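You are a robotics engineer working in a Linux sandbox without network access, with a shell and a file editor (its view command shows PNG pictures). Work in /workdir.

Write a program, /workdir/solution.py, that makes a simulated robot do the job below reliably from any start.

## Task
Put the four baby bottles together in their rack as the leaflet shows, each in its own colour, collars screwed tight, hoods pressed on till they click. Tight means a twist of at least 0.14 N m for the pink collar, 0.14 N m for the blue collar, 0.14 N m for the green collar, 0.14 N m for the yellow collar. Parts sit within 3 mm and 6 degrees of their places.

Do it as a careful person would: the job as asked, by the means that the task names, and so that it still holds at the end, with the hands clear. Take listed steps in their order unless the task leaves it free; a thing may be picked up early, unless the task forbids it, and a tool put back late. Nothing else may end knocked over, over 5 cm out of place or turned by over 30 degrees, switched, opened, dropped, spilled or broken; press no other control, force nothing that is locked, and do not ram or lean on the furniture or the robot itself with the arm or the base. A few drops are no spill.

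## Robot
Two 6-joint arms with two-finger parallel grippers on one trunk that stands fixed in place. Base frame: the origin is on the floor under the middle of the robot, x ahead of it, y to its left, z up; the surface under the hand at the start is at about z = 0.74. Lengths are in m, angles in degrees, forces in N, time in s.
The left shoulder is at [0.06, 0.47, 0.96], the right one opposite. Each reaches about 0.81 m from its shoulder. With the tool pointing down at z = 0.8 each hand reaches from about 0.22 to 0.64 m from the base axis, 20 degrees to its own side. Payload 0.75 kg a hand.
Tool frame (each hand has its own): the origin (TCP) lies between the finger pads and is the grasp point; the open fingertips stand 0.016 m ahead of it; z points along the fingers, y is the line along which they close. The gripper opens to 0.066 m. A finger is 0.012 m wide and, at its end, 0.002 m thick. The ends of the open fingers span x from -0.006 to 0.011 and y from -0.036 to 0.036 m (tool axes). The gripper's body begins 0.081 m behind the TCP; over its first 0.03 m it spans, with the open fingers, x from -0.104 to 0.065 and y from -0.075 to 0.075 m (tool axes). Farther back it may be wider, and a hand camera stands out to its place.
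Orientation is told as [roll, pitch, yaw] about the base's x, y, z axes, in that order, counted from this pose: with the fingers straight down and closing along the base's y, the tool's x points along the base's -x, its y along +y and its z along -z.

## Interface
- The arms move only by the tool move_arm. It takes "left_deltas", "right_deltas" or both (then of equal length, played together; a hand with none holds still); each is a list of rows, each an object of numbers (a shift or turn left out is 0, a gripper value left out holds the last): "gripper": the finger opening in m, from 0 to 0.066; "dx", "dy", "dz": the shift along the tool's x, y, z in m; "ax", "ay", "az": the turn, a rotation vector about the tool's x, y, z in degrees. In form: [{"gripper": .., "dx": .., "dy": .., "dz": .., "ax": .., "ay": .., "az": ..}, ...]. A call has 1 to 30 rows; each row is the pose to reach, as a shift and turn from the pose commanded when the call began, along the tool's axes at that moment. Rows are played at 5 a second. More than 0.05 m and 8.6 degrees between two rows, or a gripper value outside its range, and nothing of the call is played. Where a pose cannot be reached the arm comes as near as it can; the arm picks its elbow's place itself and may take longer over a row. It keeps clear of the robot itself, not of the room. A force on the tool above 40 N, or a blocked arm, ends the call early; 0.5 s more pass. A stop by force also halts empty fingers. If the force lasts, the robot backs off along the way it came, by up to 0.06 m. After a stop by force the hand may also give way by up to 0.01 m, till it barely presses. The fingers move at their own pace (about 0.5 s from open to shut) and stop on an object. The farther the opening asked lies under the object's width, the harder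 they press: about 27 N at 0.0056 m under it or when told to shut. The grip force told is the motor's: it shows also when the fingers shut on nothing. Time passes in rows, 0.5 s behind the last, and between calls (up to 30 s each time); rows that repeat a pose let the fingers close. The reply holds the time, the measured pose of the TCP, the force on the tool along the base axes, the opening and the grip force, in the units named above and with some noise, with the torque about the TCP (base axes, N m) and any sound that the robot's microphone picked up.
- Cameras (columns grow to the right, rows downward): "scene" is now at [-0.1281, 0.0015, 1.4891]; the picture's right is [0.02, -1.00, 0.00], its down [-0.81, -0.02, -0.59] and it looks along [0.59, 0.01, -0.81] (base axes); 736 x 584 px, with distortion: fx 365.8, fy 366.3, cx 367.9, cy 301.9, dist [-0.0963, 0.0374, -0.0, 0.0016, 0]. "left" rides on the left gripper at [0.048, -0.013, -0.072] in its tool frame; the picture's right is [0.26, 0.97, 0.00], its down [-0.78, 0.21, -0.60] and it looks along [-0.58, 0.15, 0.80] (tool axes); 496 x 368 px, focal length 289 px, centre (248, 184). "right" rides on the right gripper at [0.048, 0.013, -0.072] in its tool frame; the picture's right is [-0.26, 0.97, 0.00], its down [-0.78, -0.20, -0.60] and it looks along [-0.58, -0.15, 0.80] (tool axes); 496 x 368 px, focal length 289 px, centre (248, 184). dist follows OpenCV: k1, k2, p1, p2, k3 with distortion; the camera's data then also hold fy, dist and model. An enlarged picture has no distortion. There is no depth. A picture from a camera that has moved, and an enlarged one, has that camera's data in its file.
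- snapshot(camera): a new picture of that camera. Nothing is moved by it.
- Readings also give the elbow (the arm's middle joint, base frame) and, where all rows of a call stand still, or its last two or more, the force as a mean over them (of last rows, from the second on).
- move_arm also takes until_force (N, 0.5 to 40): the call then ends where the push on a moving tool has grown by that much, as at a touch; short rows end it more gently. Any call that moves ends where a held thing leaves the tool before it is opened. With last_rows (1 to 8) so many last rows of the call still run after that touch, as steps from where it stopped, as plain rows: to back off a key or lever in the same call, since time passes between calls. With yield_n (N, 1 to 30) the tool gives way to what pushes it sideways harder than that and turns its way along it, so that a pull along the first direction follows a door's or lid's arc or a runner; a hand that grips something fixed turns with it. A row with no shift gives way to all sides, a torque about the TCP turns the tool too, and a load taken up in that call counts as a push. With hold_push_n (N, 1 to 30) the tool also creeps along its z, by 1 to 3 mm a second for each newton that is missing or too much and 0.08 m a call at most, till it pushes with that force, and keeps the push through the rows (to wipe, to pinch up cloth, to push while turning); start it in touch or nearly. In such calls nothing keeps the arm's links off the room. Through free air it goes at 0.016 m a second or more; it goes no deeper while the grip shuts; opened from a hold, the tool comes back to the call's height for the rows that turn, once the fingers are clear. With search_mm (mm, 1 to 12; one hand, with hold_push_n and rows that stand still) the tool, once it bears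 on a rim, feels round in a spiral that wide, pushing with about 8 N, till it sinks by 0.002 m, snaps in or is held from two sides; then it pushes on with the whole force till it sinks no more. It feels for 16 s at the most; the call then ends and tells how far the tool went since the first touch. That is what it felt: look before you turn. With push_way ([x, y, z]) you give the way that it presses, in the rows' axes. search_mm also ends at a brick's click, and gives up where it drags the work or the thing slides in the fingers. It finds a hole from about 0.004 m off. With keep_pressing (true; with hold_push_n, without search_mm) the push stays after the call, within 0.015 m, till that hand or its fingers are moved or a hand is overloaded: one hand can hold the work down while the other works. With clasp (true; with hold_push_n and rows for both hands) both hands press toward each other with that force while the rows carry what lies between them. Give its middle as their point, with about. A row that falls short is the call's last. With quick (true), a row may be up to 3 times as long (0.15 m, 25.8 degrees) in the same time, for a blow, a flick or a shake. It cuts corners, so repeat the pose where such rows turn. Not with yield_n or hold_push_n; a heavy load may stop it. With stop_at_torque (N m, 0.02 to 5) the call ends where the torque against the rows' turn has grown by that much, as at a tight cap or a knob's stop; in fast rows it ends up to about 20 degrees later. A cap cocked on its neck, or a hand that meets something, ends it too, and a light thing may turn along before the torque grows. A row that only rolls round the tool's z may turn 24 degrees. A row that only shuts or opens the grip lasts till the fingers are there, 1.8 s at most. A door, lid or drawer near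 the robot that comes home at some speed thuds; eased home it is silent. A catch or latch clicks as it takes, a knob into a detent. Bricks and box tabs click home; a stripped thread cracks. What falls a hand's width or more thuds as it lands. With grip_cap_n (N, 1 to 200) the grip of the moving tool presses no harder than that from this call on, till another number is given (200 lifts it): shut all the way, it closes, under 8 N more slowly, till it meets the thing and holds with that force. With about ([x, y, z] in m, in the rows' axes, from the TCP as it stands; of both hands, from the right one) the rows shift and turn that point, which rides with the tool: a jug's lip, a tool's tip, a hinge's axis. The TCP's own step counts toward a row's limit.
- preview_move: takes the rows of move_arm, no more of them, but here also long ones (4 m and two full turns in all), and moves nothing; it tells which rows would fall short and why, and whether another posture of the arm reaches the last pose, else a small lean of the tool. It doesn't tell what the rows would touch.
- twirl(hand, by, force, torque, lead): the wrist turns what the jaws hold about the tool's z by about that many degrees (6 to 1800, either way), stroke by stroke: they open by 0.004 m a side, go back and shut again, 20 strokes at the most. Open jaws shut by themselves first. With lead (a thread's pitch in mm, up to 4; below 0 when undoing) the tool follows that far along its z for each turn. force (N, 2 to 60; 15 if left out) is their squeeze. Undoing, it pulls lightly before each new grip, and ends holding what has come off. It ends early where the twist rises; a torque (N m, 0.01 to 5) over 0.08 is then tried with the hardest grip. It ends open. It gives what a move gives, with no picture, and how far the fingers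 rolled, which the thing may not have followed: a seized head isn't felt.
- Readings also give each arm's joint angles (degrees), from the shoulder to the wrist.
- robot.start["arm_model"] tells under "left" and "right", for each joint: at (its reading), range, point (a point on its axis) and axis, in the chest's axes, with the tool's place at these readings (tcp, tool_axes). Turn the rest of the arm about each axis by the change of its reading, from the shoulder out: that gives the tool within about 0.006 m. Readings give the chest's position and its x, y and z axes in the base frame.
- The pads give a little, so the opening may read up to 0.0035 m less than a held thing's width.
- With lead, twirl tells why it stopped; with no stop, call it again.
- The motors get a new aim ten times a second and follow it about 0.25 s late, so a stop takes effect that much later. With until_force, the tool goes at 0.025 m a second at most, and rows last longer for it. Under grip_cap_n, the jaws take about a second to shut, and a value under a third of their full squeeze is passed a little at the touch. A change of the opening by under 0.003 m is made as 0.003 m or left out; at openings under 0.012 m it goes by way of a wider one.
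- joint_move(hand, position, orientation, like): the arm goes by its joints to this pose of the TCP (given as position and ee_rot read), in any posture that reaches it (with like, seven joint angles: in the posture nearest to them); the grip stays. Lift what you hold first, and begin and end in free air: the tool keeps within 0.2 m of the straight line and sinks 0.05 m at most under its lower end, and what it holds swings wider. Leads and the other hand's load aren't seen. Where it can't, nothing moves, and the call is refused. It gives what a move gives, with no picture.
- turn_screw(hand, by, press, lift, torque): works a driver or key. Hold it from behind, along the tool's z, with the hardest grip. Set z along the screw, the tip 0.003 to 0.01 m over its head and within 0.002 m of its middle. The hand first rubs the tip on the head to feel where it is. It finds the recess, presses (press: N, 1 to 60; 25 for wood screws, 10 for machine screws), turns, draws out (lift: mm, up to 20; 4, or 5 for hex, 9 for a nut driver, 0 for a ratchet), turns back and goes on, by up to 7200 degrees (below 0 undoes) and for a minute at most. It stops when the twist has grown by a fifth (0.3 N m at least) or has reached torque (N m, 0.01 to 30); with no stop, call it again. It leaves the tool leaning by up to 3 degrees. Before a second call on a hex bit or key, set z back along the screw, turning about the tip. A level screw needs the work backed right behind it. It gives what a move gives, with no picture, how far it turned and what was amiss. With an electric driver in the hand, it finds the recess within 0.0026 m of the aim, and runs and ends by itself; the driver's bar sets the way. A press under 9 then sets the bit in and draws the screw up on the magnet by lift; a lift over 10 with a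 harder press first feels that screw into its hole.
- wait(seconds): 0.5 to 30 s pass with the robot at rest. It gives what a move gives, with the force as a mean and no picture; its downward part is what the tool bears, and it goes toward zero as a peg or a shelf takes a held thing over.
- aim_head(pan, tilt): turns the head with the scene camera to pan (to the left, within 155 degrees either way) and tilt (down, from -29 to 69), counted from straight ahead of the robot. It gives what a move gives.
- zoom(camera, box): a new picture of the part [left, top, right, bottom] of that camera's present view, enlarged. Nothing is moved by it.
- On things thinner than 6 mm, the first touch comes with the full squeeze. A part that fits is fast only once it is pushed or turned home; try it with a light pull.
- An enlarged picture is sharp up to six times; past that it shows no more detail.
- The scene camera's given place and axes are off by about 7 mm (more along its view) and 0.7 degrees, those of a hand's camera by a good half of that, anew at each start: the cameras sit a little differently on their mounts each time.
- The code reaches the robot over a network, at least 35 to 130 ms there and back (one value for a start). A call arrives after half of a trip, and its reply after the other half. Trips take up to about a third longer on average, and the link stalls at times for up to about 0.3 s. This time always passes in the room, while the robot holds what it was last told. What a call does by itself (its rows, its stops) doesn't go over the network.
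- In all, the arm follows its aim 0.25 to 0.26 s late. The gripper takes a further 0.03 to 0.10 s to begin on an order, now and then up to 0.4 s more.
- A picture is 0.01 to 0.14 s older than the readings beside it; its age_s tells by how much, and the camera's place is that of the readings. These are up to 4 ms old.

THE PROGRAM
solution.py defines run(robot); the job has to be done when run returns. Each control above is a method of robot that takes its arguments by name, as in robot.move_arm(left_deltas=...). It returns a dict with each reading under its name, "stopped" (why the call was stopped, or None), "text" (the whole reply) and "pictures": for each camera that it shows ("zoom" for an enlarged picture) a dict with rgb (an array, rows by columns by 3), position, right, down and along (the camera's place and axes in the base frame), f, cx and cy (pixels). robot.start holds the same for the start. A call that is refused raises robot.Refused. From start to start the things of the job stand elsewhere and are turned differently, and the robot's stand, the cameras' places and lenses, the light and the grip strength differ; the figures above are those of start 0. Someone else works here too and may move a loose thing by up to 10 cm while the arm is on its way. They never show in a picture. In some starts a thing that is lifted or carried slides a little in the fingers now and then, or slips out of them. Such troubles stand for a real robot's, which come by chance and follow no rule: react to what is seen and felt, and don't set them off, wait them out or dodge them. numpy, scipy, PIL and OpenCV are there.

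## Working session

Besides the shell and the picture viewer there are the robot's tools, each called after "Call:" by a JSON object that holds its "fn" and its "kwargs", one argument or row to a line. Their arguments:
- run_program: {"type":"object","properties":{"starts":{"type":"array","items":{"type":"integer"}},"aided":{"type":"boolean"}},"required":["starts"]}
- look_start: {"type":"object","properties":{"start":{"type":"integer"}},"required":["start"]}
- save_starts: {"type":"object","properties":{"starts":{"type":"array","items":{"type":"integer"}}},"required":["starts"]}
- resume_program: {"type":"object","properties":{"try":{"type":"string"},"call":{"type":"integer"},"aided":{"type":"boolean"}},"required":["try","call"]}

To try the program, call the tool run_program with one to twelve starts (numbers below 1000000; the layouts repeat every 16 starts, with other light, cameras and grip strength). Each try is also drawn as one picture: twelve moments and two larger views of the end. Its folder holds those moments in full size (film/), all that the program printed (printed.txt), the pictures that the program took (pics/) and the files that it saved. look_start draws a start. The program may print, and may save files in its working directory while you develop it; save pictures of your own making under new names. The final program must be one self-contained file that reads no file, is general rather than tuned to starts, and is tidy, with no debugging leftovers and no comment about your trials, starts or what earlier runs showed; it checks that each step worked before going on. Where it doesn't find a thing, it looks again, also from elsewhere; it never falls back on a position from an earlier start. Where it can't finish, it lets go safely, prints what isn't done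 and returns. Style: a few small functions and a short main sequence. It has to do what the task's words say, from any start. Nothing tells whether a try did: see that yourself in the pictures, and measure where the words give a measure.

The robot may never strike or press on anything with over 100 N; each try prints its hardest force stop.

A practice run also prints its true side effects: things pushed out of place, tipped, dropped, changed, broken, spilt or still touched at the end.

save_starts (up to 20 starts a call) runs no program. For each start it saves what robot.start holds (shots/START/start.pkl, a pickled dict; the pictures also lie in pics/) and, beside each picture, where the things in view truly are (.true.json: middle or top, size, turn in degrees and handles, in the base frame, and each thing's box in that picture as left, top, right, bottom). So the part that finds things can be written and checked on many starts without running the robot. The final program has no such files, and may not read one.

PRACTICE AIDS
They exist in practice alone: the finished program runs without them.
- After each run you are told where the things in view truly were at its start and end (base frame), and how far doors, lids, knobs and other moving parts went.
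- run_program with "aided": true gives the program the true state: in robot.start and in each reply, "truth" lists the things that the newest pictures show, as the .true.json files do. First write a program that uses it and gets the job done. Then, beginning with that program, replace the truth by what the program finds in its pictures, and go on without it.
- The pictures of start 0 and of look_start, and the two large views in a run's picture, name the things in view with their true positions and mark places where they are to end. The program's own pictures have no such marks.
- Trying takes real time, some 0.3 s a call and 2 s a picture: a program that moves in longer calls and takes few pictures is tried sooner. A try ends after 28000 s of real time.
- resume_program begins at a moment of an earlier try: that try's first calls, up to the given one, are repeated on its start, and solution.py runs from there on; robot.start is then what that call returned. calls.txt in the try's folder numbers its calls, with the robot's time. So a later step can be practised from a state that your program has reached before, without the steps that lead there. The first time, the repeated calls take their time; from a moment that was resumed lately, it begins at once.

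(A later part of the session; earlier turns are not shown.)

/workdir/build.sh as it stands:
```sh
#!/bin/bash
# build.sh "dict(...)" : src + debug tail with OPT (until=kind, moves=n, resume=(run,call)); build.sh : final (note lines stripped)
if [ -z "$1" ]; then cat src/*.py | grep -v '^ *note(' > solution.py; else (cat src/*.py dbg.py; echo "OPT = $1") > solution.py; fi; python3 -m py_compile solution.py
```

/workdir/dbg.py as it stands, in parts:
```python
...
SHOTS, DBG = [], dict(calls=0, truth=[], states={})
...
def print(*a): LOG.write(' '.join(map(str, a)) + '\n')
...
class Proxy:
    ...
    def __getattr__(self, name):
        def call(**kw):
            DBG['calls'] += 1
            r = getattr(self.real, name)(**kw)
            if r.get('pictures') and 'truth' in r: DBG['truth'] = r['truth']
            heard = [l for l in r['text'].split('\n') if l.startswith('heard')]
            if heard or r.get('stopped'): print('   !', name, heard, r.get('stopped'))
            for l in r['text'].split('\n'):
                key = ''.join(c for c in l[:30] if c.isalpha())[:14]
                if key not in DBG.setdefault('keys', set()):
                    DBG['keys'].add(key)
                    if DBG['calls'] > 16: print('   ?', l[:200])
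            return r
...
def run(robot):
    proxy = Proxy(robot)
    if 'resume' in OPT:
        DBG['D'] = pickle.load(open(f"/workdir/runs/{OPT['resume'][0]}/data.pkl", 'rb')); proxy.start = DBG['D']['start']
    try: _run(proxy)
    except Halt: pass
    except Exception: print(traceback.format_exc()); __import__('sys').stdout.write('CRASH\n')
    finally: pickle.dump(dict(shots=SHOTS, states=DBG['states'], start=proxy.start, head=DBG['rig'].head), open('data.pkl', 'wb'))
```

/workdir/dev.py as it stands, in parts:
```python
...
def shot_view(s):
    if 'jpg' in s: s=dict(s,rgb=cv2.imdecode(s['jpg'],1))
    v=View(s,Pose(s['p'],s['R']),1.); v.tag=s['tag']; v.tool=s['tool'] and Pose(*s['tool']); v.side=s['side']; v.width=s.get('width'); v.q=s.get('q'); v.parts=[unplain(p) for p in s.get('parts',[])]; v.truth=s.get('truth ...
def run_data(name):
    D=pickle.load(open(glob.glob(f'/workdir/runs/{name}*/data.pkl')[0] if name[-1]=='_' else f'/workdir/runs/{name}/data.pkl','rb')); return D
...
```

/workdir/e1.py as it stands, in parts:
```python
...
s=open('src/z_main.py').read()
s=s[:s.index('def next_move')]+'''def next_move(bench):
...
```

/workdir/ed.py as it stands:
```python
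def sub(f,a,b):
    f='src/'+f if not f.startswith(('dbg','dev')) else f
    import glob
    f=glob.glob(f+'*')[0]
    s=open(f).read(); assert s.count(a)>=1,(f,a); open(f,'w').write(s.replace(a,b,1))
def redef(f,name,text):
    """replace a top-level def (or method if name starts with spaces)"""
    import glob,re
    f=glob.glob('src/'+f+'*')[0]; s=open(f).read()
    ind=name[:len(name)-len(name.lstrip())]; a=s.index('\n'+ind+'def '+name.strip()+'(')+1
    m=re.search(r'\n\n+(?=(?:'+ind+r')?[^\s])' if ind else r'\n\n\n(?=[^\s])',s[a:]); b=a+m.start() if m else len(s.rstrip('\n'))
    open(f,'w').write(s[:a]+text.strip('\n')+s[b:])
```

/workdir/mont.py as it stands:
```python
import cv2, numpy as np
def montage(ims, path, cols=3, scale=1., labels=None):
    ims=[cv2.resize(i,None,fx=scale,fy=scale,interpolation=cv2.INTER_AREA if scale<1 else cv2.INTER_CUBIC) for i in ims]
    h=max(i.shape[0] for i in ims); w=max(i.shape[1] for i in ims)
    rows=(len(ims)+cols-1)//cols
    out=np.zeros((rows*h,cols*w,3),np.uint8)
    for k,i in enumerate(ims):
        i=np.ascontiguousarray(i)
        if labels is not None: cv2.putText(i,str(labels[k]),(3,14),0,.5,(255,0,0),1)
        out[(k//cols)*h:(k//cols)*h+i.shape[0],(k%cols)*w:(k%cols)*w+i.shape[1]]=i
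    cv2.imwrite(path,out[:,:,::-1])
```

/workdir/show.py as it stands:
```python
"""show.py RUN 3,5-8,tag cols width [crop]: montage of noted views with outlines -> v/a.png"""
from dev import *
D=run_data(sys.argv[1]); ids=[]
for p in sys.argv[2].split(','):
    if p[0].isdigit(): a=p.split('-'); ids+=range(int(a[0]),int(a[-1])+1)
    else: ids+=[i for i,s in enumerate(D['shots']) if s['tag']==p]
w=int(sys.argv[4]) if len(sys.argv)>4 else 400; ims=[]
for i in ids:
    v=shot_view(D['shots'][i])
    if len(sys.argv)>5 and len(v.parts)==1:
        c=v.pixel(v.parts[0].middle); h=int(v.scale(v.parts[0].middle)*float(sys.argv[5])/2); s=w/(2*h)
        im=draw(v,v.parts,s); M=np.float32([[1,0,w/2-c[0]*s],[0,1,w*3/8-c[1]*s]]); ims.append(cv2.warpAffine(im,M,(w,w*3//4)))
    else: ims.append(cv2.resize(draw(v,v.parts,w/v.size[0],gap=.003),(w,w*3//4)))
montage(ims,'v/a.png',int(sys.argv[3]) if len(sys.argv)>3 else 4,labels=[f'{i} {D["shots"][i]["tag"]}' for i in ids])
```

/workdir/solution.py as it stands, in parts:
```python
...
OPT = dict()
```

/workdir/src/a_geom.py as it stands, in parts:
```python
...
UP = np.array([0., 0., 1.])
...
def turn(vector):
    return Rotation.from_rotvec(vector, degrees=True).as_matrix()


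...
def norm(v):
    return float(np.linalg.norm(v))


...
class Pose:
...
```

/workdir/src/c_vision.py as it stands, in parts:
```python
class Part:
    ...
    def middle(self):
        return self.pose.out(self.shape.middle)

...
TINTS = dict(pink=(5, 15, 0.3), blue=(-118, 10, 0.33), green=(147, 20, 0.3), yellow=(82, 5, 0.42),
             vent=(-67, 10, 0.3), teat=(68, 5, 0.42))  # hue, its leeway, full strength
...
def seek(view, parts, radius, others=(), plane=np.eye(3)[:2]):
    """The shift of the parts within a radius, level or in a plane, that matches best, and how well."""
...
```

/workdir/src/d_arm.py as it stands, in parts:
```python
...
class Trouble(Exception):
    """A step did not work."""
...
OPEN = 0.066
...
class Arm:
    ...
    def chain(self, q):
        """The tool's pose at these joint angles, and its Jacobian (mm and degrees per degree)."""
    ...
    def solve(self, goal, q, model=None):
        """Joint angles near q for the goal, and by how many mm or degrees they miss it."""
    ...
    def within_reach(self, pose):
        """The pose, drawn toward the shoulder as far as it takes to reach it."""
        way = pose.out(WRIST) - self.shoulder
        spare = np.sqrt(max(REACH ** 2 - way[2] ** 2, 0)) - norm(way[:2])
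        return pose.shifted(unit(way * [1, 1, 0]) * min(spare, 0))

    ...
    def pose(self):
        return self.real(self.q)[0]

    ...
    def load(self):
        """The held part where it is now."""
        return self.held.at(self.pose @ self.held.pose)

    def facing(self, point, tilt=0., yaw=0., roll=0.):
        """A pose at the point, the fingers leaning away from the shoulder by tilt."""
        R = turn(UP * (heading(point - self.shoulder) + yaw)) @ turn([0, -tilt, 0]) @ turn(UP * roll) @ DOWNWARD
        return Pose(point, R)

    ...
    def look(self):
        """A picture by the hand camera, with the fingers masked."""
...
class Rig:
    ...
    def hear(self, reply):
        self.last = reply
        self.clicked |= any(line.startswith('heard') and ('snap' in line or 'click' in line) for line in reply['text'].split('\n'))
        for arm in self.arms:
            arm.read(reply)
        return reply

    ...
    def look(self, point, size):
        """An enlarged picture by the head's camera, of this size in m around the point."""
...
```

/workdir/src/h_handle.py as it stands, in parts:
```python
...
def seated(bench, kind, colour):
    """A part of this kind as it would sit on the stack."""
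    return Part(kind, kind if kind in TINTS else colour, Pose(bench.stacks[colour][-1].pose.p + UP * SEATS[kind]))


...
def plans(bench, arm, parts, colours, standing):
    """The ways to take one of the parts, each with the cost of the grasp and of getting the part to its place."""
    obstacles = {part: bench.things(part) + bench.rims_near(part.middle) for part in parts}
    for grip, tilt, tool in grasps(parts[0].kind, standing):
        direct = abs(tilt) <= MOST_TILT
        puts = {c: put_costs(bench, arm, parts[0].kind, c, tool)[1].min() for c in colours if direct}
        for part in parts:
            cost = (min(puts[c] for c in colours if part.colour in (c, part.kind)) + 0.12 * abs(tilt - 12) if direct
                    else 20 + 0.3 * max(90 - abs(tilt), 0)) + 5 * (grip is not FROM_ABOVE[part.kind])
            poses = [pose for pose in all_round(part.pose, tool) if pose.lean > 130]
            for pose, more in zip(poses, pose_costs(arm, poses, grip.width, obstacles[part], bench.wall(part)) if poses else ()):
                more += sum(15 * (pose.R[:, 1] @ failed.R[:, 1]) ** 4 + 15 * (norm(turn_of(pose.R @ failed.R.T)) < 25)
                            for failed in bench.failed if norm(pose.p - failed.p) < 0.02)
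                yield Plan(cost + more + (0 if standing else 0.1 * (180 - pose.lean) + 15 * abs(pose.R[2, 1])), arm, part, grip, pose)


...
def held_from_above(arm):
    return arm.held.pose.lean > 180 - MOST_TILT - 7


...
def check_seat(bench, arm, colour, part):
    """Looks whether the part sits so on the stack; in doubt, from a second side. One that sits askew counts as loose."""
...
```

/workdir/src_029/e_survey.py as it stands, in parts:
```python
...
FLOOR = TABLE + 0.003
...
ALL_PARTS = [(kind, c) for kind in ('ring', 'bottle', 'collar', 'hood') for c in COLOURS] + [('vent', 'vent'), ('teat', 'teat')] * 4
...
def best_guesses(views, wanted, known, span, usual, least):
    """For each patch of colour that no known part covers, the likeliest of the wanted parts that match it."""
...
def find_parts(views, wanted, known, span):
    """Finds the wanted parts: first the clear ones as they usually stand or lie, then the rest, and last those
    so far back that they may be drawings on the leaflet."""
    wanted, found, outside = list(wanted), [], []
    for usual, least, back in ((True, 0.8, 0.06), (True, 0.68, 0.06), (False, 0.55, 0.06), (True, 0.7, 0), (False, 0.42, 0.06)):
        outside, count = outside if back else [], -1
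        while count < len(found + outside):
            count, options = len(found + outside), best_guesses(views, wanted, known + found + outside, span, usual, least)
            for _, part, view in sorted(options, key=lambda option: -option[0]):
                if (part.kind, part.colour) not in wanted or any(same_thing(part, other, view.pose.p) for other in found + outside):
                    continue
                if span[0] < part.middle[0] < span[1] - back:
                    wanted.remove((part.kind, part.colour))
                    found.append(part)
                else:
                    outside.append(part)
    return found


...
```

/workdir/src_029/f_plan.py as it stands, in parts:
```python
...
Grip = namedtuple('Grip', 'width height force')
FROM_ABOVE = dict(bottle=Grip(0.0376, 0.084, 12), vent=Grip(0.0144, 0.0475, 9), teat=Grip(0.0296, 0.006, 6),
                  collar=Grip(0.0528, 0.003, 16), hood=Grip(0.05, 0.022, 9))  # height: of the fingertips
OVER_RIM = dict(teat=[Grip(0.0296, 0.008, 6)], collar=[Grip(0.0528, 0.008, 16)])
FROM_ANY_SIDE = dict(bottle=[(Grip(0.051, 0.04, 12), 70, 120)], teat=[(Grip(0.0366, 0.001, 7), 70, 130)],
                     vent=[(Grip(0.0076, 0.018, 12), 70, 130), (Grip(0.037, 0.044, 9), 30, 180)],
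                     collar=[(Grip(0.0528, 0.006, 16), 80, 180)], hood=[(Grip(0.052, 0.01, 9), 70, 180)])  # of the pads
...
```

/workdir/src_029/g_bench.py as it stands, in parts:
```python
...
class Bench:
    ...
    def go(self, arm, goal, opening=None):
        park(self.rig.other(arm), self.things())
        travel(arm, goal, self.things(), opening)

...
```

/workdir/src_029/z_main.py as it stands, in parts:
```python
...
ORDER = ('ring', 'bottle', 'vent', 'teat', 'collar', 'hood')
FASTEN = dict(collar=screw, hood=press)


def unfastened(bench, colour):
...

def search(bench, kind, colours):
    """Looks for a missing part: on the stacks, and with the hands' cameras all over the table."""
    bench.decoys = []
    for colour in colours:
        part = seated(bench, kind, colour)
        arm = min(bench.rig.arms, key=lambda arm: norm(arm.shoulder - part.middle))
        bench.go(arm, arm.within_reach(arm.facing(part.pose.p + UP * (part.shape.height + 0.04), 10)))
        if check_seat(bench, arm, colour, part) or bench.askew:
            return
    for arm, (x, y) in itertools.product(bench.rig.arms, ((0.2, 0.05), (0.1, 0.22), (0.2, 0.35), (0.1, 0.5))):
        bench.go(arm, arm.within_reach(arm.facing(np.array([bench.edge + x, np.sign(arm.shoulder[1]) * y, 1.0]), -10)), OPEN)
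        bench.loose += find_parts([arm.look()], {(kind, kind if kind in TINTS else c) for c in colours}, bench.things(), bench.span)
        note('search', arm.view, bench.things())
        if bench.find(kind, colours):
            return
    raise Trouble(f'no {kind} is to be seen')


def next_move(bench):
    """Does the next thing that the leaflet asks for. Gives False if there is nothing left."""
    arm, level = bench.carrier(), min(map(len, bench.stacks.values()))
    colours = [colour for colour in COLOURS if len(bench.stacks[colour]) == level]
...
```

```bash
cd /workdir && cat > t71.py <<'E'
from dev import *
import time
def note(*a): pass
D=run_data('031_start235'); edge=.3677
for i in (37,38,57,61,62,66,67,68,69):
    v=shot_view(D['shots'][i]); known=[p for p in v.parts if (p.kind,p.colour)!=('bottle','yellow')]
    print(i,[(p.middle.round(3),round(p.pose.lean),round(seek(v,[p],.002,known)[1],2)) for w,p,_ in best_guesses([v],[('bottle','yellow')],known,(edge,edge+.42),False,.4)])
for run in sys.argv[1:]:
    D=run_data(run); edge=list(D['states'].values())[-1]['edge']
    ids=[i for i,s in enumerate(D['shots']) if s['tag']=='survey'][9:12]
    out=[]
    for i in ids:
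        v=shot_view(D['shots'][i])
        for want in sorted(set(ALL_PARTS[4:])):
            for w,p,_ in best_guesses([v],[want],v.parts,(edge,edge+.42),False,.5):
                out.append((round(seek(v,[p],.002,v.parts)[1],2),str(p),round(p.middle[0]-edge,3),round(p.middle[1],2),round(p.pose.lean)))
    print(run,[tuple(map(str,o)) for o in sorted(out)[::-1][:6]])
E
timeout 550 python3 t71.py 031_start229 031_start236 031_start227 027_start40 | sed "s/'//g; s/np.float64//g; s/array//g"
```

```text
37 [(([0.85, 0.04, 0.77]), 104, (0.5)), (([0.74, 0.3 , 0.77]), 90, (0.99))]
38 [(([0.74, 0.3 , 0.77]), 90, (0.99))]
57 [(([0.74, 0.3 , 0.77]), 89, (0.65)), (([0.79, 0.03, 0.77]), 104, (0.41)), (([0.86, 0.  , 0.77]), 104, (0.6))]
61 [(([0.85, 0.04, 0.77]), 104, (0.5)), (([0.73, 0.3 , 0.77]), 104, (0.92))]
62 [(([0.74, 0.3 , 0.77]), 104, (0.93))]
66 [(([0.74, 0.32, 0.77]), 104, (0.42)), (([ 0.81, -0.11,  0.77]), 90, (0.41)), (([0.83, 0.02, 0.77]), 90, (0.45))]
67 [(([0.74, 0.3 , 0.77]), 89, (0.75)), (([0.79, 0.03, 0.77]), 104, (0.43)), (([0.86, 0.  , 0.77]), 104, (0.63))]
68 [(([0.74, 0.3 , 0.77]), 104, (0.99))]
69 [(([0.5 , 0.68, 0.77]), 104, (0.58))]
031_start229 [(1.0, teat, 0.445, -0.14, 109), (1.0, teat, 0.445, -0.14, 109), (0.89, green collar, 0.493, 0.01, 90), (0.82, blue collar, 0.484, -0.05, 90), (0.78, yellow collar, 0.458, -0.02, 90), (0.67, teat, 0.503, -0.02, 109)]
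031_start236 [(1.0, teat, 0.442, -0.16, 109), (1.0, teat, 0.442, -0.16, 109), (0.88, green collar, 0.492, -0.0, 90), (0.84, blue collar, 0.484, -0.06, 90), (0.77, yellow collar, 0.455, -0.04, 90), (0.72, blue collar, 0.46, -0.06, 90)]
031_start227 [(1.0, teat, 0.48, -0.16, 109), (1.0, teat, 0.479, -0.15, 109), (0.62, yellow collar, 0.466, -0.16, 90), (0.61, yellow collar, 0.466, -0.16, 90), (0.61, yellow collar, 0.452, -0.03, 90), (0.59, teat, -0.02, 0.17, 109)]
027_start40 [(1.0, teat, 0.453, -0.07, 109), (1.0, teat, 0.453, -0.07, 109), (0.82, green collar, 0.483, 0.09, 90), (0.82, green collar, 0.481, 0.09, 90), (0.8, blue collar, 0.49, 0.03, 90), (0.63, yellow collar, 0.44, -0.07, 90)]
```

```bash
cd /workdir && for f in runs/0{19,20,21,24,25,26,27,29,31}_*/log.txt; do grep -v "^   ?" $f | grep -B3 "slipped out" | grep -v "^--" | sed -E 's/.*move_arm (\[.*\]) stopped in (row [0-9]+).*/   STOP \1 \2/' | awk '{ if ($0 ~ /STOP/) printf "%s ", $0; else if ($0 ~ /Trouble/) print $0; else printf "%s/%s/%s ", $1,$3,$4 }' | sed "s|^|$(echo $f | cut -c6-18) |"; done | cut -c1-170; grep -h "Trouble" runs/028_*/printed.txt | sort | uniq -c | sort -rn | head -20; for f in runs/028_*/printed.txt; do echo $f $(grep -c "slipped" $f); done | tr '\n' ' '
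```

```text
019_start12/l 253s/#50/last 258s/at/[0.2    STOP [] row 5 Trouble: the pink bottle slipped out.
026_start145/ 195s/#43/hold    STOP [] row 5 Trouble: the left arm was stopped on its way.
026_start145/ Trouble: the blue bottle slipped out.
026_start36/l 968s/at/[0.424 974s/shut/0.0548 974s/#180/hold Trouble: the pink collar slipped out.
026_start40/l 1168s/at/[1.2 1174s/shut/0.0549 1174s/#198/hold Trouble: the pink collar slipped out.
026_start40/l 1196s/at/[-0.064 1202s/shut/0.0551 1202s/#204/hold Trouble: the pink collar slipped out.
027_start161/ 198s/shut/0.0374 198s/#43/hold    STOP [] row 5 Trouble: the pink bottle slipped out.
029_start212/ 233s/shut/0.0384 233s/#50/hold    STOP [] row 5 Trouble: the pink bottle slipped out.
031_start233/ 605s/at/[-0.377 611s/shut/0.03 611s/#128/hold Trouble: the teat slipped out.
031_start233/ 631s/at/[0.414 637s/shut/0.03 637s/#134/hold Trouble: the teat slipped out.
031_start235/ 164s/shut/0.0373 164s/#36/hold    STOP ['heard: thud'] row 3 Trouble: the yellow bottle slipped out.
     10 Trouble: the left hand does not get hold of the pink bottle.
      7 Trouble: the right hand does not get hold of the pink bottle.
      3 Trouble: the hood does not sit on the blue stack.
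      2 Trouble: the fingers do not get hold of the rack.
      2 Trouble: the blue bottle is not where it was.
      1 Trouble: the yellow bottle is not where it was.
      1 Trouble: the vent is not where it was.
      1 Trouble: the teat slipped out.
      1 Trouble: the right arm was stopped on its way.
      1 Trouble: the pink ring is no longer there.
      1 Trouble: the pink collar cannot be brought to its place.
      1 Trouble: the pink bottle slipped out.
      1 Trouble: the pink bottle does not go down.
      1 Trouble: the left arm was stopped on its way.
      1 Trouble: the hood does not sit on the yellow stack.
      1 Trouble: the fingers do not get hold of the vent.
      1 Trouble: the fingers do not find the collar's step.
      1 Trouble: the bottle does not sit on the pink stack.
      1 Trouble: the blue collar is no longer there.
      1 Trouble: the blue bottle slipped out.
runs/028_start208/printed.txt 0 runs/028_start209/printed.txt 0 runs/028_start210/printed.txt 0 runs/028_start211/printed.txt 0 runs/028_start212/printed.txt 0 runs/028_start213/printed.txt 0 runs/028_start214/printed.txt 1 runs/028_start215/printed.txt 0 runs/028_start216/printed.txt 1 runs/028_start217/printed.txt 0 runs/028_start218/printed.txt 1 runs/028_start219/printed.txt 0 
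```

```bash
cd /workdir && python3 - <<'E'
from ed import *
sub('e_', "(True, 0.7, 0), (False, 0.42, 0.06)", "(False, 0.7, 0), (False, 0.42, 0.06)")
redef('z_', 'search', '''
def search(bench, kind, colours):
    """Looks for a missing part: on the stacks, and with the hands' cameras all over the table.
    Takes the find that shows best from all sides."""
    for colour in colours:
        part = seated(bench, kind, colour)
        arm = min(bench.rig.arms, key=lambda arm: norm(arm.shoulder - part.middle))
        bench.go(arm, arm.within_reach(arm.facing(part.pose.p + UP * (part.shape.height + 0.04), 10)))
        if check_seat(bench, arm, colour, part) or bench.askew:
            return
    views, finds, things = [], [], bench.things()
    for arm, (x, y) in itertools.product(bench.rig.arms, LOOKOUTS):
        bench.go(arm, arm.within_reach(arm.facing(np.array([bench.edge + x, np.sign(arm.shoulder[1]) * y, 1.0]), -10)), OPEN)
        views.append(arm.look())
        finds += find_parts(views[-1:], {(kind, kind if kind in TINTS else c) for c in colours}, things + bench.decoys, bench.span)
        note('search', arm.view, things + finds)
    if not finds:
        bench.decoys = []
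        raise Trouble(f'no {kind} is to be seen')
    bench.loose.append(max(finds, key=lambda part: sum(max(seek(view, [part], 0.01, things)[1] - 0.4, 0) for view in views)))
''')
sub('z_', "FASTEN = dict(collar=screw, hood=press)\n", "FASTEN = dict(collar=screw, hood=press)\nLOOKOUTS = ((0.2, 0.05), (0.08, 0.2), (0.2, 0.35), (0.08, 0.52))  # from the table's edge, and to an arm's side\n")
sub('dbg', """            r = getattr(self.real, name)(**kw)
""", """            arm = 'rig' in DBG and name == 'move_arm' and next((a for a in DBG['rig'].arms if a.held and a.side + '_deltas' in kw), None)
            drop = False
            if arm and arm.held.kind in OPT.get('drop', ()) and DBG.setdefault('dropped', []).count(str(arm.held)) < (3 if arm.held.kind in TINTS else 1) and DBG['calls'] > DBG.get('lastdrop', 0) + OPT.get('gap', 0):
                rows = kw[arm.side + '_deltas']; h = DBG.setdefault('h', np.random.uniform(.035, .085))
                zs = [arm.load.pose.p[2] - FLOOR + arm.pose.R[2] @ [row.get(k, 0) for k in ('dx', 'dy', 'dz')] for row in rows]
                if max(zs) > h and held_from_above(arm):
                    k = int(np.argmax(np.array(zs) > h)); drop = True
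                    kw[arm.side + '_deltas'] = rows[:k] + [dict(row, gripper=min(arm.width + .012, OPEN)) for row in rows[k:k + 2]]
                    DBG['dropped'].append(str(arm.held)); DBG['lastdrop'] = DBG['calls']; del DBG['h']; print('DROP', arm.held, round(zs[k], 3))
            r = getattr(self.real, name)(**kw)
            if drop:
                DBG['rig'].hear(r); arm.held, arm.aim = None, arm.q.copy(); DBG['calls'] += 1
                arm.aim = arm.solve(arm.chain(DBG['aim0'])[0] @ Pose([kw[arm.side + '_deltas'][-1][k] for k in ('dx', 'dy', 'dz')], turn(np.array([kw[arm.side + '_deltas'][-1][k] for k in ('ax', 'ay', 'az')]))), arm.q, arm.chain)[0]
                DBG['calls'] -= 1
                raise Trouble('dropped')
""")
sub('dbg', "            drop = False\n", "            drop = False\n            if arm: DBG['aim0'] = arm.aim.copy()\n")
E
grep -n "rests" -A14 src/a_geom.py | head -40; cat src/b_shapes.py | cut -c1-250; grep -A12 "slipped out" runs/027_start161/log.txt runs/029_start212/log.txt runs/026_start145/log.txt | grep "examine" | cut -c1-150
```

```text
98:    def rests(self):
99-        """The ways it can lie on a flat top, upright first: the lean of its axis and the height of its middle."""
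100-        hull = ConvexHull(np.vstack([self.points, self.points * [-1, 1]]) - [0, self.height / 2])
101-        lengths = np.linalg.norm(np.diff(hull.points[hull.simplices], axis=1)[:, 0], axis=1)
102-        return [(0., self.height / 2)] + [(np.degrees(np.arccos(-nz)), -depth) for (nr, nz, depth), length
103-                                          in zip(hull.equations, lengths) if nr > -0.01 and nz > -0.9 and length > 0.011]
104-
105-    def inside(self, q):
106-        i = np.clip((q[..., 2] / self.CELL + 2).astype(int), 0, self.mask.shape[0] - 1)
107-        j = np.minimum((np.hypot(q[..., 0], q[..., 1]) / self.CELL).astype(int), self.mask.shape[1] - 1)
108-        return self.mask[i, j] > 0
109-
110-    def hits(self, eye, points):
111-        """How far from the eye the rays through the points first meet the solid (inf if never)."""
112-        rays = unit(points - eye)
SHAPES = dict(
    holder=Shape([(0, 0), (7.5, 0), (7.5, 50), (0, 50)]),
    post=Shape([(0, 0), (4, 0), (4, 9), (0, 9)]),
    ring=Shape([(26.6, 0), (31.2, 0), (31.2, 19.5), (27.9, 19.5), (26.6, 17.6)]),
    bottle=Shape([(0, 0), (24, 0), (25.5, 3), (25.5, 56), (26, 56), (26, 70), (23.8, 75), (18.8, 82.8), (18.8, 98), (0, 98)]),
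    vent=Shape([(0, 0), (2.8, 0), (3.8, 1.5), (3.8, 38), (12.8, 38), (15.8, 40.4), (15.8, 42.7), (18.5, 42.7), (18.5, 45),
                (7.2, 45), (7.2, 54.5), (5.8, 56), (0, 56)]),
    teat=Shape([(0, 0), (18.3, 0), (18.3, 2.6), (14.8, 2.6), (14.8, 12.3), (11.5, 17), (6, 24.5), (5.1, 31.5), (6, 38),
                (4.2, 41), (2.5, 42), (0, 42)]),
    collar=Shape([(20, 0), (26, 0), (26, 13.5), (22.3, 13.5), (22.3, 19), (15.8, 19), (15.8, 16.3), (20, 16.3)]),
    hood=Shape([(0, 0), (26, 0), (23.8, 41), (22.2, 45.8), (19.3, 48.8), (16, 50), (0, 50)]))
VENT_STEM = 0.036


runs/027_start161/log.txt-215s c157 #47 examine pink bottle (0 0.742 0.83 1.00) [1.6 3.2 -0.6] 
runs/029_start212/log.txt-249s c193 #54 examine pink bottle (0 0.746 0.68 1.00) [-1.6 0.9 3.2]  | T d=[4.2 -6.2 2.2] tilt 0
runs/026_start145/log.txt-210s c158 #47 examine pink bottle (0 0.745 0.76 1.00) [-0.7 -0.5 2.3] 
```

```bash
cd /workdir && python3 - <<'E'
from ed import *
sub('f_', "FROM_ANY_SIDE = dict(bottle=[(Grip(0.051, 0.04, 12), 70, 120)], teat=[(Grip(0.0366, 0.001, 7), 70, 130)],\n", "BY_NECK = Grip(0.0376, 0.089, 20)  # a last resort\nFROM_ANY_SIDE = dict(bottle=[(Grip(0.051, 0.04, 12), 70, 120), (BY_NECK, 70, 120)],\n                     teat=[(Grip(0.0366, 0.001, 7), 70, 130)],\n")
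sub('h_', "+ 5 * (grip is not FROM_ABOVE[part.kind])\n", "+ 5 * (grip is not FROM_ABOVE[part.kind]) + 20 * (grip is BY_NECK)\n")
sub('dbg', "    proxy = Proxy(robot)\n", "    proxy = Proxy(robot); np.random.seed(int(abs(robot.start['left_force'][0] * 1e3 + robot.start['right_position'][0] * 1e5)))\n    if np.random.rand() < OPT.get('neck', 0): del FROM_ANY_SIDE['bottle'][0]; print('NECK ONLY')\n")
sub('dbg', "np.random.uniform(.035, .085)", "np.random.uniform(.05, .1)")
E
./build.sh "dict(until='vent', drop=('bottle',), neck=.3)" && python3 lint.py
```

```text
undefined persist {'trouble'}
unused globals {'_Bench', 'os'}
unused attrs set()
```

Call:
{"fn": "run_program", "kwargs": {
  "starts": [235,0,2,5,6,7,9,12],
  "aided": true
}}

```text
start 235: the program ran to its end; ended at 357 s after 291 calls; force stops 0; side effects: none; picture: runs/032_start235/film.png
truly, at the start (base frame, m): bottle rack middle [0.583, 0.099, 0.754], turned -72.0 degrees; pink feeding bottle middle [0.66, 0.272, 0.793], turned -120.0 degrees; vent tube middle [0.651, -0.37, 0.768], turned 111.0 degrees; teat middle [0.459, -0.22, 0.765], turned -91.0 degrees; blue feeding bottle middle [0.565, 0.407, 0.793], turned 29.0 degrees; vent tube middle [0.676, -0.14, 0.782], turned -91.0 degrees; teat middle [0.532, -0.138, 0.765], turned -91.0 degrees; green feeding bottle middle [0.66, 0.442, 0.793], turned -70.0 degrees; vent tube middle [0.675, -0.223, 0.782], turned -91.0 degrees; teat middle [0.539, -0.328, 0.765], turned 121.0 degrees; yellow feeding bottle middle [0.66, 0.357, 0.793], turned -45.0 degrees; vent tube middle [0.613, -0.26, 0.756], turned -7.0 degrees; teat middle [0.546, -0.406, 0.761], turned 114.0 degrees; pink collar middle [0.458, -0.303,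 0.753], turned -91.0 degrees; pink hood middle [0.458, 0.458, 0.769], turned 82.0 degrees; blue collar middle [0.604, -0.139, 0.753], turned -91.0 degrees
truly, at the end (base frame, m): bottle rack middle [0.454, 0.012, 0.754], turned -89.0 degrees; pink feeding bottle middle [0.498, 0.058, 0.798], turned -150.0 degrees; vent tube middle [0.651, -0.37, 0.768], turned 111.0 degrees; teat middle [0.459, -0.22, 0.765], turned -91.0 degrees; blue feeding bottle middle [0.501, -0.033, 0.798], turned -21.0 degrees; vent tube middle [0.676, -0.14, 0.782], turned -91.0 degrees; teat middle [0.532, -0.138, 0.765], turned -91.0 degrees; green feeding bottle middle [0.409, 0.056, 0.798], turned -119.0 degrees; vent tube middle [0.675, -0.223, 0.782], turned -91.0 degrees; teat middle [0.539, -0.328, 0.765], turned 121.0 degrees; yellow feeding bottle middle [0.411, -0.034, 0.798], turned -104.0 degrees; vent tube middle [0.613, -0.26, 0.756], turned -7.0 degrees; teat middle [0.546, -0.406, 0.761], turned 114.0 degrees; pink collar middle [0.458, -0.303, 0.753], turned -91.0 degrees; pink hood middle [0.458, 0.458, 0.769], turned 82.0 degrees; blue collar middle [0.604, -0.139, 0.753], turned -91.0 degrees

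start 0: the program ran to its end; ended at 329 s after 261 calls; force stops 0; side effects: none; picture: runs/032_start0/film.png
truly, at the start (base frame, m): bottle rack middle [0.469, 0.14, 0.754], turned -74.0 degrees; pink feeding bottle middle [0.567, 0.327, 0.793], turned -119.0 degrees; vent tube middle [0.495, -0.335, 0.768], turned 104.0 degrees; teat middle [0.351, -0.168, 0.765], turned -90.0 degrees; blue feeding bottle middle [0.477, 0.453, 0.793], turned -73.0 degrees; vent tube middle [0.567, -0.084, 0.782], turned -90.0 degrees; teat middle [0.423, -0.085, 0.765], turned -90.0 degrees; green feeding bottle middle [0.565, 0.497, 0.793], turned -69.0 degrees; vent tube middle [0.619, -0.17, 0.768], turned -5.0 degrees; teat middle [0.424, -0.251, 0.765], turned -90.0 degrees; yellow feeding bottle middle [0.566, 0.412, 0.793], turned -44.0 degrees; vent tube middle [0.495, -0.167, 0.782], turned -90.0 degrees; teat middle [0.579, -0.336, 0.761], turned -127.0 degrees; pink collar middle [0.35, -0.267, 0.753], turned -36.0 degrees; pink hood middle [0.354, 0.495, 0.769], turned -179.0 degrees; blue collar middle [0.495, -0.084, 0.753], turned -90.0 degrees
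truly, at the end (base frame, m): bottle rack middle [0.355, 0.069, 0.754], turned -90.0 degrees; pink feeding bottle middle [0.399, 0.113, 0.798], turned -164.0 degrees; vent tube middle [0.495, -0.335, 0.768], turned 104.0 degrees; teat middle [0.351, -0.168, 0.765], turned -90.0 degrees; blue feeding bottle middle [0.4, 0.023, 0.798], turned -133.0 degrees; vent tube middle [0.567, -0.084, 0.782], turned -90.0 degrees; teat middle [0.423, -0.085, 0.765], turned -90.0 degrees; green feeding bottle middle [0.309, 0.113, 0.798], turned -130.0 degrees; vent tube middle [0.619, -0.17, 0.768], turned -5.0 degrees; teat middle [0.424, -0.251, 0.765], turned -90.0 degrees; yellow feeding bottle middle [0.309, 0.024, 0.798], turned -104.0 degrees; vent tube middle [0.495, -0.167, 0.782], turned -90.0 degrees; teat middle [0.579, -0.336, 0.761], turned -127.0 degrees; pink collar middle [0.35, -0.267, 0.753], turned -36.0 degrees; pink hood middle [0.354, 0.495, 0.769], turned -179.0 degrees; blue collar middle [0.495, -0.084, 0.753], turned -90.0 degrees

start 2: the program ran to its end; ended at 323 s after 263 calls; force stops 0; side effects: none; picture: runs/032_start2/film.png
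truly, at the start (base frame, m): bottle rack middle [0.441, -0.019, 0.754], turned -97.0 degrees; pink feeding bottle middle [0.56, 0.172, 0.793], turned -120.0 degrees; vent tube middle [0.482, -0.497, 0.768], turned 47.0 degrees; teat middle [0.348, -0.319, 0.765], turned 71.0 degrees; blue feeding bottle middle [0.449, 0.353, 0.793], turned -69.0 degrees; vent tube middle [0.577, -0.235, 0.782], turned -90.0 degrees; teat middle [0.433, -0.235, 0.765], turned -90.0 degrees; green feeding bottle middle [0.56, 0.342, 0.793], turned -70.0 degrees; vent tube middle [0.624, -0.305, 0.768], turned -113.0 degrees; teat middle [0.43, -0.415, 0.765], turned 0.0 degrees; yellow feeding bottle middle [0.56, 0.257, 0.793], turned -45.0 degrees; vent tube middle [0.505, -0.318, 0.782], turned -90.0 degrees; teat middle [0.504, -0.401, 0.765], turned -90.0 degrees; pink collar middle [0.36, -0.4, 0.753], turned -90.0 degrees; pink hood middle [0.359, 0.332, 0.769], turned 26.0 degrees; blue collar middle [0.505, -0.235, 0.753], turned -90.0 degrees
truly, at the end (base frame, m): bottle rack middle [0.355, 0.0, 0.754], turned -90.0 degrees; pink feeding bottle middle [0.401, 0.044, 0.798], turned -166.0 degrees; vent tube middle [0.482, -0.497, 0.768], turned 47.0 degrees; teat middle [0.348, -0.319, 0.765], turned 71.0 degrees; blue feeding bottle middle [0.4, -0.045, 0.798], turned -113.0 degrees; vent tube middle [0.577, -0.235, 0.782], turned -90.0 degrees; teat middle [0.433, -0.235, 0.765], turned -90.0 degrees; green feeding bottle middle [0.31, 0.045, 0.798], turned -131.0 degrees; vent tube middle [0.624, -0.305, 0.768], turned -113.0 degrees; teat middle [0.43, -0.415, 0.765], turned 0.0 degrees; yellow feeding bottle middle [0.309, -0.045, 0.798], turned -104.0 degrees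; vent tube middle [0.505, -0.318, 0.782], turned -90.0 degrees; teat middle [0.504, -0.401, 0.765], turned -90.0 degrees; pink collar middle [0.36, -0.4, 0.753], turned -90.0 degrees; pink hood middle [0.359, 0.332, 0.769], turned 26.0 degrees; blue collar middle [0.505, -0.235, 0.753], turned -90.0 degrees

start 5: the program ran to its end; ended at 365 s after 283 calls; force stops 0; side effects: none; picture: runs/032_start5/film.png
truly, at the start (base frame, m): bottle rack middle [0.563, 0.028, 0.754], turned -91.0 degrees; pink feeding bottle middle [0.66, 0.222, 0.793], turned -120.0 degrees; vent tube middle [0.668, -0.352, 0.782], turned -93.0 degrees; teat middle [0.448, -0.242, 0.765], turned -50.0 degrees; blue feeding bottle middle [0.549, 0.349, 0.793], turned 170.0 degrees; vent tube middle [0.709, -0.224, 0.757], turned 132.0 degrees; teat middle [0.533, -0.179, 0.765], turned -93.0 degrees; green feeding bottle middle [0.686, 0.394, 0.793], turned 92.0 degrees; vent tube middle [0.71, -0.283, 0.756], turned -91.0 degrees; teat middle [0.524, -0.344, 0.765], turned -93.0 degrees; yellow feeding bottle middle [0.66, 0.307, 0.793], turned -45.0 degrees; vent tube middle [0.62, -0.3, 0.756], turned -91.0 degrees; teat middle [0.653, -0.432, 0.761], turned -48.0 degrees; pink collar middle [0.452, -0.34, 0.753], turned -93.0 degrees; pink hood middle [0.473, 0.406, 0.769], turned -104.0 degrees; blue collar middle [0.605, -0.183, 0.753], turned -93.0 degrees
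truly, at the end (base frame, m): bottle rack middle [0.455, 0.006, 0.754], turned -90.0 degrees; pink feeding bottle middle [0.499, 0.052, 0.798], turned -120.0 degrees; vent tube middle [0.668, -0.352, 0.782], turned -93.0 degrees; teat middle [0.448, -0.242, 0.765], turned -50.0 degrees; blue feeding bottle middle [0.5, -0.038, 0.798], turned 146.0 degrees; vent tube middle [0.709, -0.224, 0.757], turned 132.0 degrees; teat middle [0.533, -0.179, 0.765], turned -93.0 degrees; green feeding bottle middle [0.409, 0.052, 0.798], turned 53.0 degrees; vent tube middle [0.71, -0.283, 0.756], turned -91.0 degrees; teat middle [0.524, -0.344, 0.765], turned -93.0 degrees; yellow feeding bottle middle [0.409, -0.039, 0.798], turned -90.0 degrees; vent tube middle [0.62, -0.3, 0.756], turned -91.0 degrees; teat middle [0.653, -0.432, 0.761], turned -48.0 degrees; pink collar middle [0.452, -0.34, 0.753], turned -93.0 degrees; pink hood middle [0.473, 0.406, 0.769], turned -104.0 degrees; blue collar middle [0.605, -0.183, 0.753], turned -93.0 degrees

start 6: the program ran to its end; ended at 535 s after 395 calls; force stops 0; side effects: none; picture: runs/032_start6/film.png
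truly, at the start (base frame, m): bottle rack middle [0.496, 0.051, 0.754], turned -94.0 degrees; pink feeding bottle middle [0.56, 0.222, 0.793], turned -120.0 degrees; vent tube middle [0.512, -0.339, 0.772], turned -76.0 degrees; teat middle [0.351, -0.269, 0.765], turned -92.0 degrees; blue feeding bottle middle [0.465, 0.392, 0.793], turned -95.0 degrees; vent tube middle [0.626, -0.295, 0.768], turned -101.0 degrees; teat middle [0.425, -0.188, 0.765], turned -92.0 degrees; green feeding bottle middle [0.59, 0.465, 0.789], turned 150.0 degrees; vent tube middle [0.567, -0.275, 0.782], turned -92.0 degrees; teat middle [0.42, -0.354, 0.765], turned -92.0 degrees; yellow feeding bottle middle [0.363, 0.319, 0.793], turned -97.0 degrees; vent tube middle [0.495, -0.273, 0.782], turned -92.0 degrees; teat middle [0.52, -0.452, 0.761], turned -99.0 degrees; pink collar middle [0.348, -0.352, 0.753], turned -92.0 degrees; pink hood middle [0.37, 0.392, 0.769], turned -90.0 degrees; blue collar middle [0.497, -0.19, 0.753], turned -92.0 degrees
truly, at the end (base frame, m): bottle rack middle [0.354, -0.002, 0.754], turned -90.0 degrees; pink feeding bottle middle [0.4, 0.043, 0.798], turned -165.0 degrees; vent tube middle [0.512, -0.339, 0.772], turned -76.0 degrees; teat middle [0.351, -0.269, 0.765], turned -92.0 degrees; blue feeding bottle middle [0.4, -0.047, 0.798], turned -136.0 degrees; vent tube middle [0.626, -0.295, 0.768], turned -101.0 degrees; teat middle [0.425, -0.188, 0.765], turned -92.0 degrees; green feeding bottle middle [0.645, 0.507, 0.766], turned 127.0 degrees; vent tube middle [0.567, -0.275, 0.782], turned -92.0 degrees; teat middle [0.42, -0.354, 0.765], turned -92.0 degrees; yellow feeding bottle middle [0.309, -0.048, 0.798], turned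 -134.0 degrees; vent tube middle [0.495, -0.273, 0.782], turned -92.0 degrees; teat middle [0.52, -0.452, 0.761], turned -99.0 degrees; pink collar middle [0.348, -0.352, 0.753], turned -92.0 degrees; pink hood middle [0.37, 0.392, 0.769], turned -90.0 degrees; blue collar middle [0.497, -0.19, 0.753], turned -92.0 degrees

start 7: the program ran to its end; ended at 436 s after 291 calls; force stops 0; side effects: none; picture: runs/032_start7/film.png
truly, at the start (base frame, m): bottle rack middle [0.457, 0.019, 0.754], turned -92.0 degrees; pink feeding bottle middle [0.56, 0.172, 0.793], turned -120.0 degrees; vent tube middle [0.581, -0.445, 0.772], turned -81.0 degrees; teat middle [0.357, -0.323, 0.765], turned -90.0 degrees; blue feeding bottle middle [0.454, 0.332, 0.793], turned -174.0 degrees; vent tube middle [0.573, -0.24, 0.782], turned -90.0 degrees; teat middle [0.429, -0.24, 0.765], turned -90.0 degrees; green feeding bottle middle [0.56, 0.342, 0.793], turned -70.0 degrees; vent tube middle [0.635, -0.284, 0.768], turned 40.0 degrees; teat middle [0.445, -0.422, 0.765], turned 32.0 degrees; yellow feeding bottle middle [0.643, 0.356, 0.789], turned 23.0 degrees; vent tube middle [0.501, -0.323, 0.782], turned -90.0 degrees; teat middle [0.464, -0.489, 0.761], turned -77.0 degrees; pink collar middle [0.369, -0.415, 0.753], turned 103.0 degrees; pink hood middle [0.37, 0.342, 0.769], turned -90.0 degrees; blue collar middle [0.501, -0.24, 0.753], turned -90.0 degrees
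truly, at the end (base frame, m): bottle rack middle [0.356, 0.002, 0.754], turned -89.0 degrees; pink feeding bottle middle [0.4, 0.048, 0.798], turned -165.0 degrees; vent tube middle [0.581, -0.445, 0.772], turned -81.0 degrees; teat middle [0.357, -0.323, 0.765], turned -90.0 degrees; blue feeding bottle middle [0.401, -0.043, 0.798], turned 139.0 degrees; vent tube middle [0.573, -0.24, 0.782], turned -90.0 degrees; teat middle [0.429, -0.24, 0.765], turned -90.0 degrees; green feeding bottle middle [0.31, 0.046, 0.798], turned -131.0 degrees; vent tube middle [0.635, -0.284, 0.768], turned 40.0 degrees; teat middle [0.445, -0.422, 0.765], turned 32.0 degrees; yellow feeding bottle middle [0.311, -0.043, 0.798], turned 28.0 degrees; vent tube middle [0.501, -0.323, 0.782], turned -90.0 degrees; teat middle [0.464, -0.489, 0.761], turned -77.0 degrees; pink collar middle [0.369, -0.415, 0.753], turned 103.0 degrees; pink hood middle [0.37, 0.342, 0.769], turned -90.0 degrees; blue collar middle [0.501, -0.24, 0.753], turned -90.0 degrees

start 9: the program ran to its end; ended at 335 s after 282 calls; force stops 0; side effects: none; picture: runs/032_start9/film.png
truly, at the start (base frame, m): bottle rack middle [0.443, -0.042, 0.754], turned -101.0 degrees; pink feeding bottle middle [0.56, 0.122, 0.793], turned -120.0 degrees; vent tube middle [0.497, -0.432, 0.772], turned 87.0 degrees; teat middle [0.357, -0.373, 0.765], turned -90.0 degrees; blue feeding bottle middle [0.452, 0.308, 0.793], turned 141.0 degrees; vent tube middle [0.573, -0.29, 0.782], turned -90.0 degrees; teat middle [0.429, -0.29, 0.765], turned -90.0 degrees; green feeding bottle middle [0.584, 0.307, 0.793], turned -116.0 degrees; vent tube middle [0.538, -0.385, 0.756], turned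 169.0 degrees; teat middle [0.585, -0.524, 0.761], turned -106.0 degrees; yellow feeding bottle middle [0.445, 0.212, 0.793], turned 6.0 degrees; vent tube middle [0.501, -0.373, 0.782], turned -90.0 degrees; teat middle [0.449, -0.535, 0.761], turned -140.0 degrees; pink collar middle [0.357, -0.456, 0.753], turned -90.0 degrees; pink hood middle [0.349, 0.303, 0.769], turned 179.0 degrees; blue collar middle [0.501, -0.29, 0.753], turned -90.0 degrees
truly, at the end (base frame, m): bottle rack middle [0.355, -0.03, 0.754], turned -91.0 degrees; pink feeding bottle middle [0.401, 0.015, 0.798], turned -166.0 degrees; vent tube middle [0.497, -0.432, 0.772], turned 87.0 degrees; teat middle [0.357, -0.373, 0.765], turned -90.0 degrees; blue feeding bottle middle [0.399, -0.077, 0.798], turned 119.0 degrees; vent tube middle [0.573, -0.29, 0.782], turned -90.0 degrees; teat middle [0.429, -0.29, 0.765], turned -90.0 degrees; green feeding bottle middle [0.31, 0.016, 0.798], turned -175.0 degrees; vent tube middle [0.538, -0.385, 0.756], turned 169.0 degrees; teat middle [0.585, -0.524, 0.761], turned -106.0 degrees; yellow feeding bottle middle [0.309, -0.075, 0.798], turned -22.0 degrees; vent tube middle [0.501, -0.373, 0.782], turned -90.0 degrees; teat middle [0.449, -0.535, 0.761], turned -140.0 degrees; pink collar middle [0.357, -0.456, 0.753], turned -90.0 degrees; pink hood middle [0.349, 0.303, 0.769], turned 179.0 degrees; blue collar middle [0.501, -0.29, 0.753], turned -90.0 degrees

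start 12: the program ran to its end; ended at 423 s after 320 calls; force stops 0; side effects: none; picture: runs/032_start12/film.png
truly, at the start (base frame, m): bottle rack middle [0.606, 0.048, 0.754], turned -74.0 degrees; pink feeding bottle middle [0.634, 0.22, 0.793], turned -121.0 degrees; vent tube middle [0.584, -0.428, 0.752], turned -166.0 degrees; teat middle [0.457, -0.273, 0.765], turned -90.0 degrees; blue feeding bottle middle [0.525, 0.347, 0.793], turned -99.0 degrees; vent tube middle [0.673, -0.19, 0.782], turned -90.0 degrees; teat middle [0.529, -0.19, 0.765], turned -90.0 degrees; green feeding bottle middle [0.638, 0.39, 0.793], turned -71.0 degrees; vent tube middle [0.673, -0.308, 0.756], turned 175.0 degrees; teat middle [0.541, -0.342, 0.765], turned 15.0 degrees; yellow feeding bottle middle [0.636, 0.305, 0.793], turned -46.0 degrees; vent tube middle [0.601, -0.273, 0.782], turned -90.0 degrees; teat middle [0.61, -0.333, 0.765], turned -124.0 degrees; pink collar middle [0.466, -0.436, 0.749], turned 88.0 degrees; pink hood middle [0.448, 0.395, 0.769], turned -91.0 degrees; blue collar middle [0.601, -0.19, 0.753], turned -90.0 degrees
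truly, at the end (base frame, m): bottle rack middle [0.453, 0.002, 0.754], turned -89.0 degrees; pink feeding bottle middle [0.497, 0.047, 0.798], turned 44.0 degrees; vent tube middle [0.584, -0.428, 0.752], turned -166.0 degrees; teat middle [0.457, -0.273, 0.765], turned -90.0 degrees; blue feeding bottle middle [0.498, -0.042, 0.798], turned 106.0 degrees; vent tube middle [0.673, -0.19, 0.782], turned -90.0 degrees; teat middle [0.529, -0.19, 0.765], turned -90.0 degrees; green feeding bottle middle [0.407, 0.047, 0.798], turned -118.0 degrees; vent tube middle [0.673, -0.308, 0.756], turned 175.0 degrees; teat middle [0.541, -0.342, 0.765], turned 15.0 degrees; yellow feeding bottle middle [0.409, -0.044, 0.798], turned -91.0 degrees; vent tube middle [0.601, -0.273, 0.782], turned -90.0 degrees; teat middle [0.61, -0.333, 0.765], turned -124.0 degrees; pink collar middle [0.466, -0.436, 0.749], turned 88.0 degrees; pink hood middle [0.448, 0.395, 0.769], turned -91.0 degrees; blue collar middle [0.601, -0.19, 0.753], turned -90.0 degrees
```

```bash
cd /workdir; for f in runs/032_*/log.txt; do echo $f $(grep -c DROP $f) $(grep NECK $f); grep "Trouble\| plan .* [0-9]* 0.0[0-9]* [0-9]*\|meeting\|Traceback" $f | grep -v dropped | awk '!($3=="plan" && $8==$10)' | cut -c1-120 | uniq -c | head -14; done
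```

```text
runs/032_start0/log.txt 4
runs/032_start12/log.txt 4
      1 299s c227  plan blue bottle left 10.6 45 0.0376 40 
      1 304s c230  plan blue bottle left 12.6 41 0.0376 45 
      1 352s c264  plan pink bottle left 32.9 15 0.051 90 
      1 364s c276  meeting pink bottle 7.3 89 40 123 [35.4 38.9 59.8 65.3 69.3 97.2] [44.7 9.7 92.7 32.6 22.6 -16.6] 
runs/032_start2/log.txt 4 NECK ONLY
runs/032_start235/log.txt 4
runs/032_start5/log.txt 4
      1 Trouble: the blue bottle slipped out.
runs/032_start6/log.txt 4
      2 Trouble: the green bottle is not where it was.
      1 Trouble: no bottle is to be seen.
      1 Trouble: the green bottle is not where it was.
      1 Trouble: no bottle is to be seen.
      1 Trouble: the green bottle is not where it was.
      1 Trouble: no bottle is to be seen.
      1 Trouble: the green bottle is not where it was.
      1 Trouble: no bottle is to be seen.
runs/032_start7/log.txt 4
      1 374s c244  plan yellow bottle left 40.1 18 0.051 100 
      1 384s c248  plan yellow bottle left 40.1 17 0.051 100 
      1 396s c260  meeting yellow bottle 0 100 10 105 [45.0 27.3 71.7 43.4 50.7 -66.9] [36.0 8.4 97.1 55.8 42.5 -22.5] 
runs/032_start9/log.txt 4
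```

```bash
cd /workdir && grep -n "DROP\|examine green\|search\|survey\|Trouble" runs/032_start6/log.txt | sed -n 8,45p | cut -c1-210; python3 show.py 032_start6 $(grep "search\|examine green" runs/032_start6/log.txt | sed -n 2,13p | sed -E 's/.*#([0-9]+).*/\1/' | tr '\n' ',' | sed 's/,$//') 6 320
```

```text
84:Trouble: dropped.
88:188s c144 #45 survey  19 of 19 3 
111:DROP pink bottle 0.103
112:Trouble: dropped.
116:242s c191 #58 survey  18 of 18 3 
133:278s c217 #66 examine green bottle (0 0.741 0.95 1.00) [3.5 1.0 -1.7]  | T d=[0.8 4.2 1.3] tilt 0
139:DROP green bottle 0.062
140:Trouble: dropped.
144:293s c234 #71 survey  17 of 17 3 
146:300s c236 #72 examine green bottle (0 0.744 0.13 0.30) [6.1 -5.3 1.1] 
147:Trouble: the green bottle is not where it was.
151:306s c243 #75 survey  17 of 17 3 
153:313s c245 #76 examine green bottle (0 0.744 0.13 0.30) [5.1 -4.0 1.1] 
154:Trouble: the green bottle is not where it was.
158:319s c252 #79 survey  16 of 17 3 
162:335s c259 #82 search  
163:339s c261 #83 search  
164:342s c263 #84 search  
165:344s c265 #85 search  
166:351s c268 #86 search  
167:354s c270 #87 search  
168:358s c272 #88 search  
169:360s c274 #89 search  
170:Trouble: no bottle is to be seen.
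174:364s c281 #92 survey  17 of 17 3 
176:370s c283 #93 examine green bottle (0 0.745 0.15 0.31) [6.2 -5.0 2.0] 
177:Trouble: the green bottle is not where it was.
181:376s c290 #96 survey  16 of 17 3 
185:391s c297 #99 search  
186:396s c299 #100 search  
187:399s c301 #101 search  
188:401s c303 #102 search  
189:407s c306 #103 search  
190:412s c308 #104 search  
191:415s c310 #105 search  
192:417s c312 #106 search  
193:Trouble: no bottle is to be seen.
197:421s c319 #109 survey  17 of 17 3 
```

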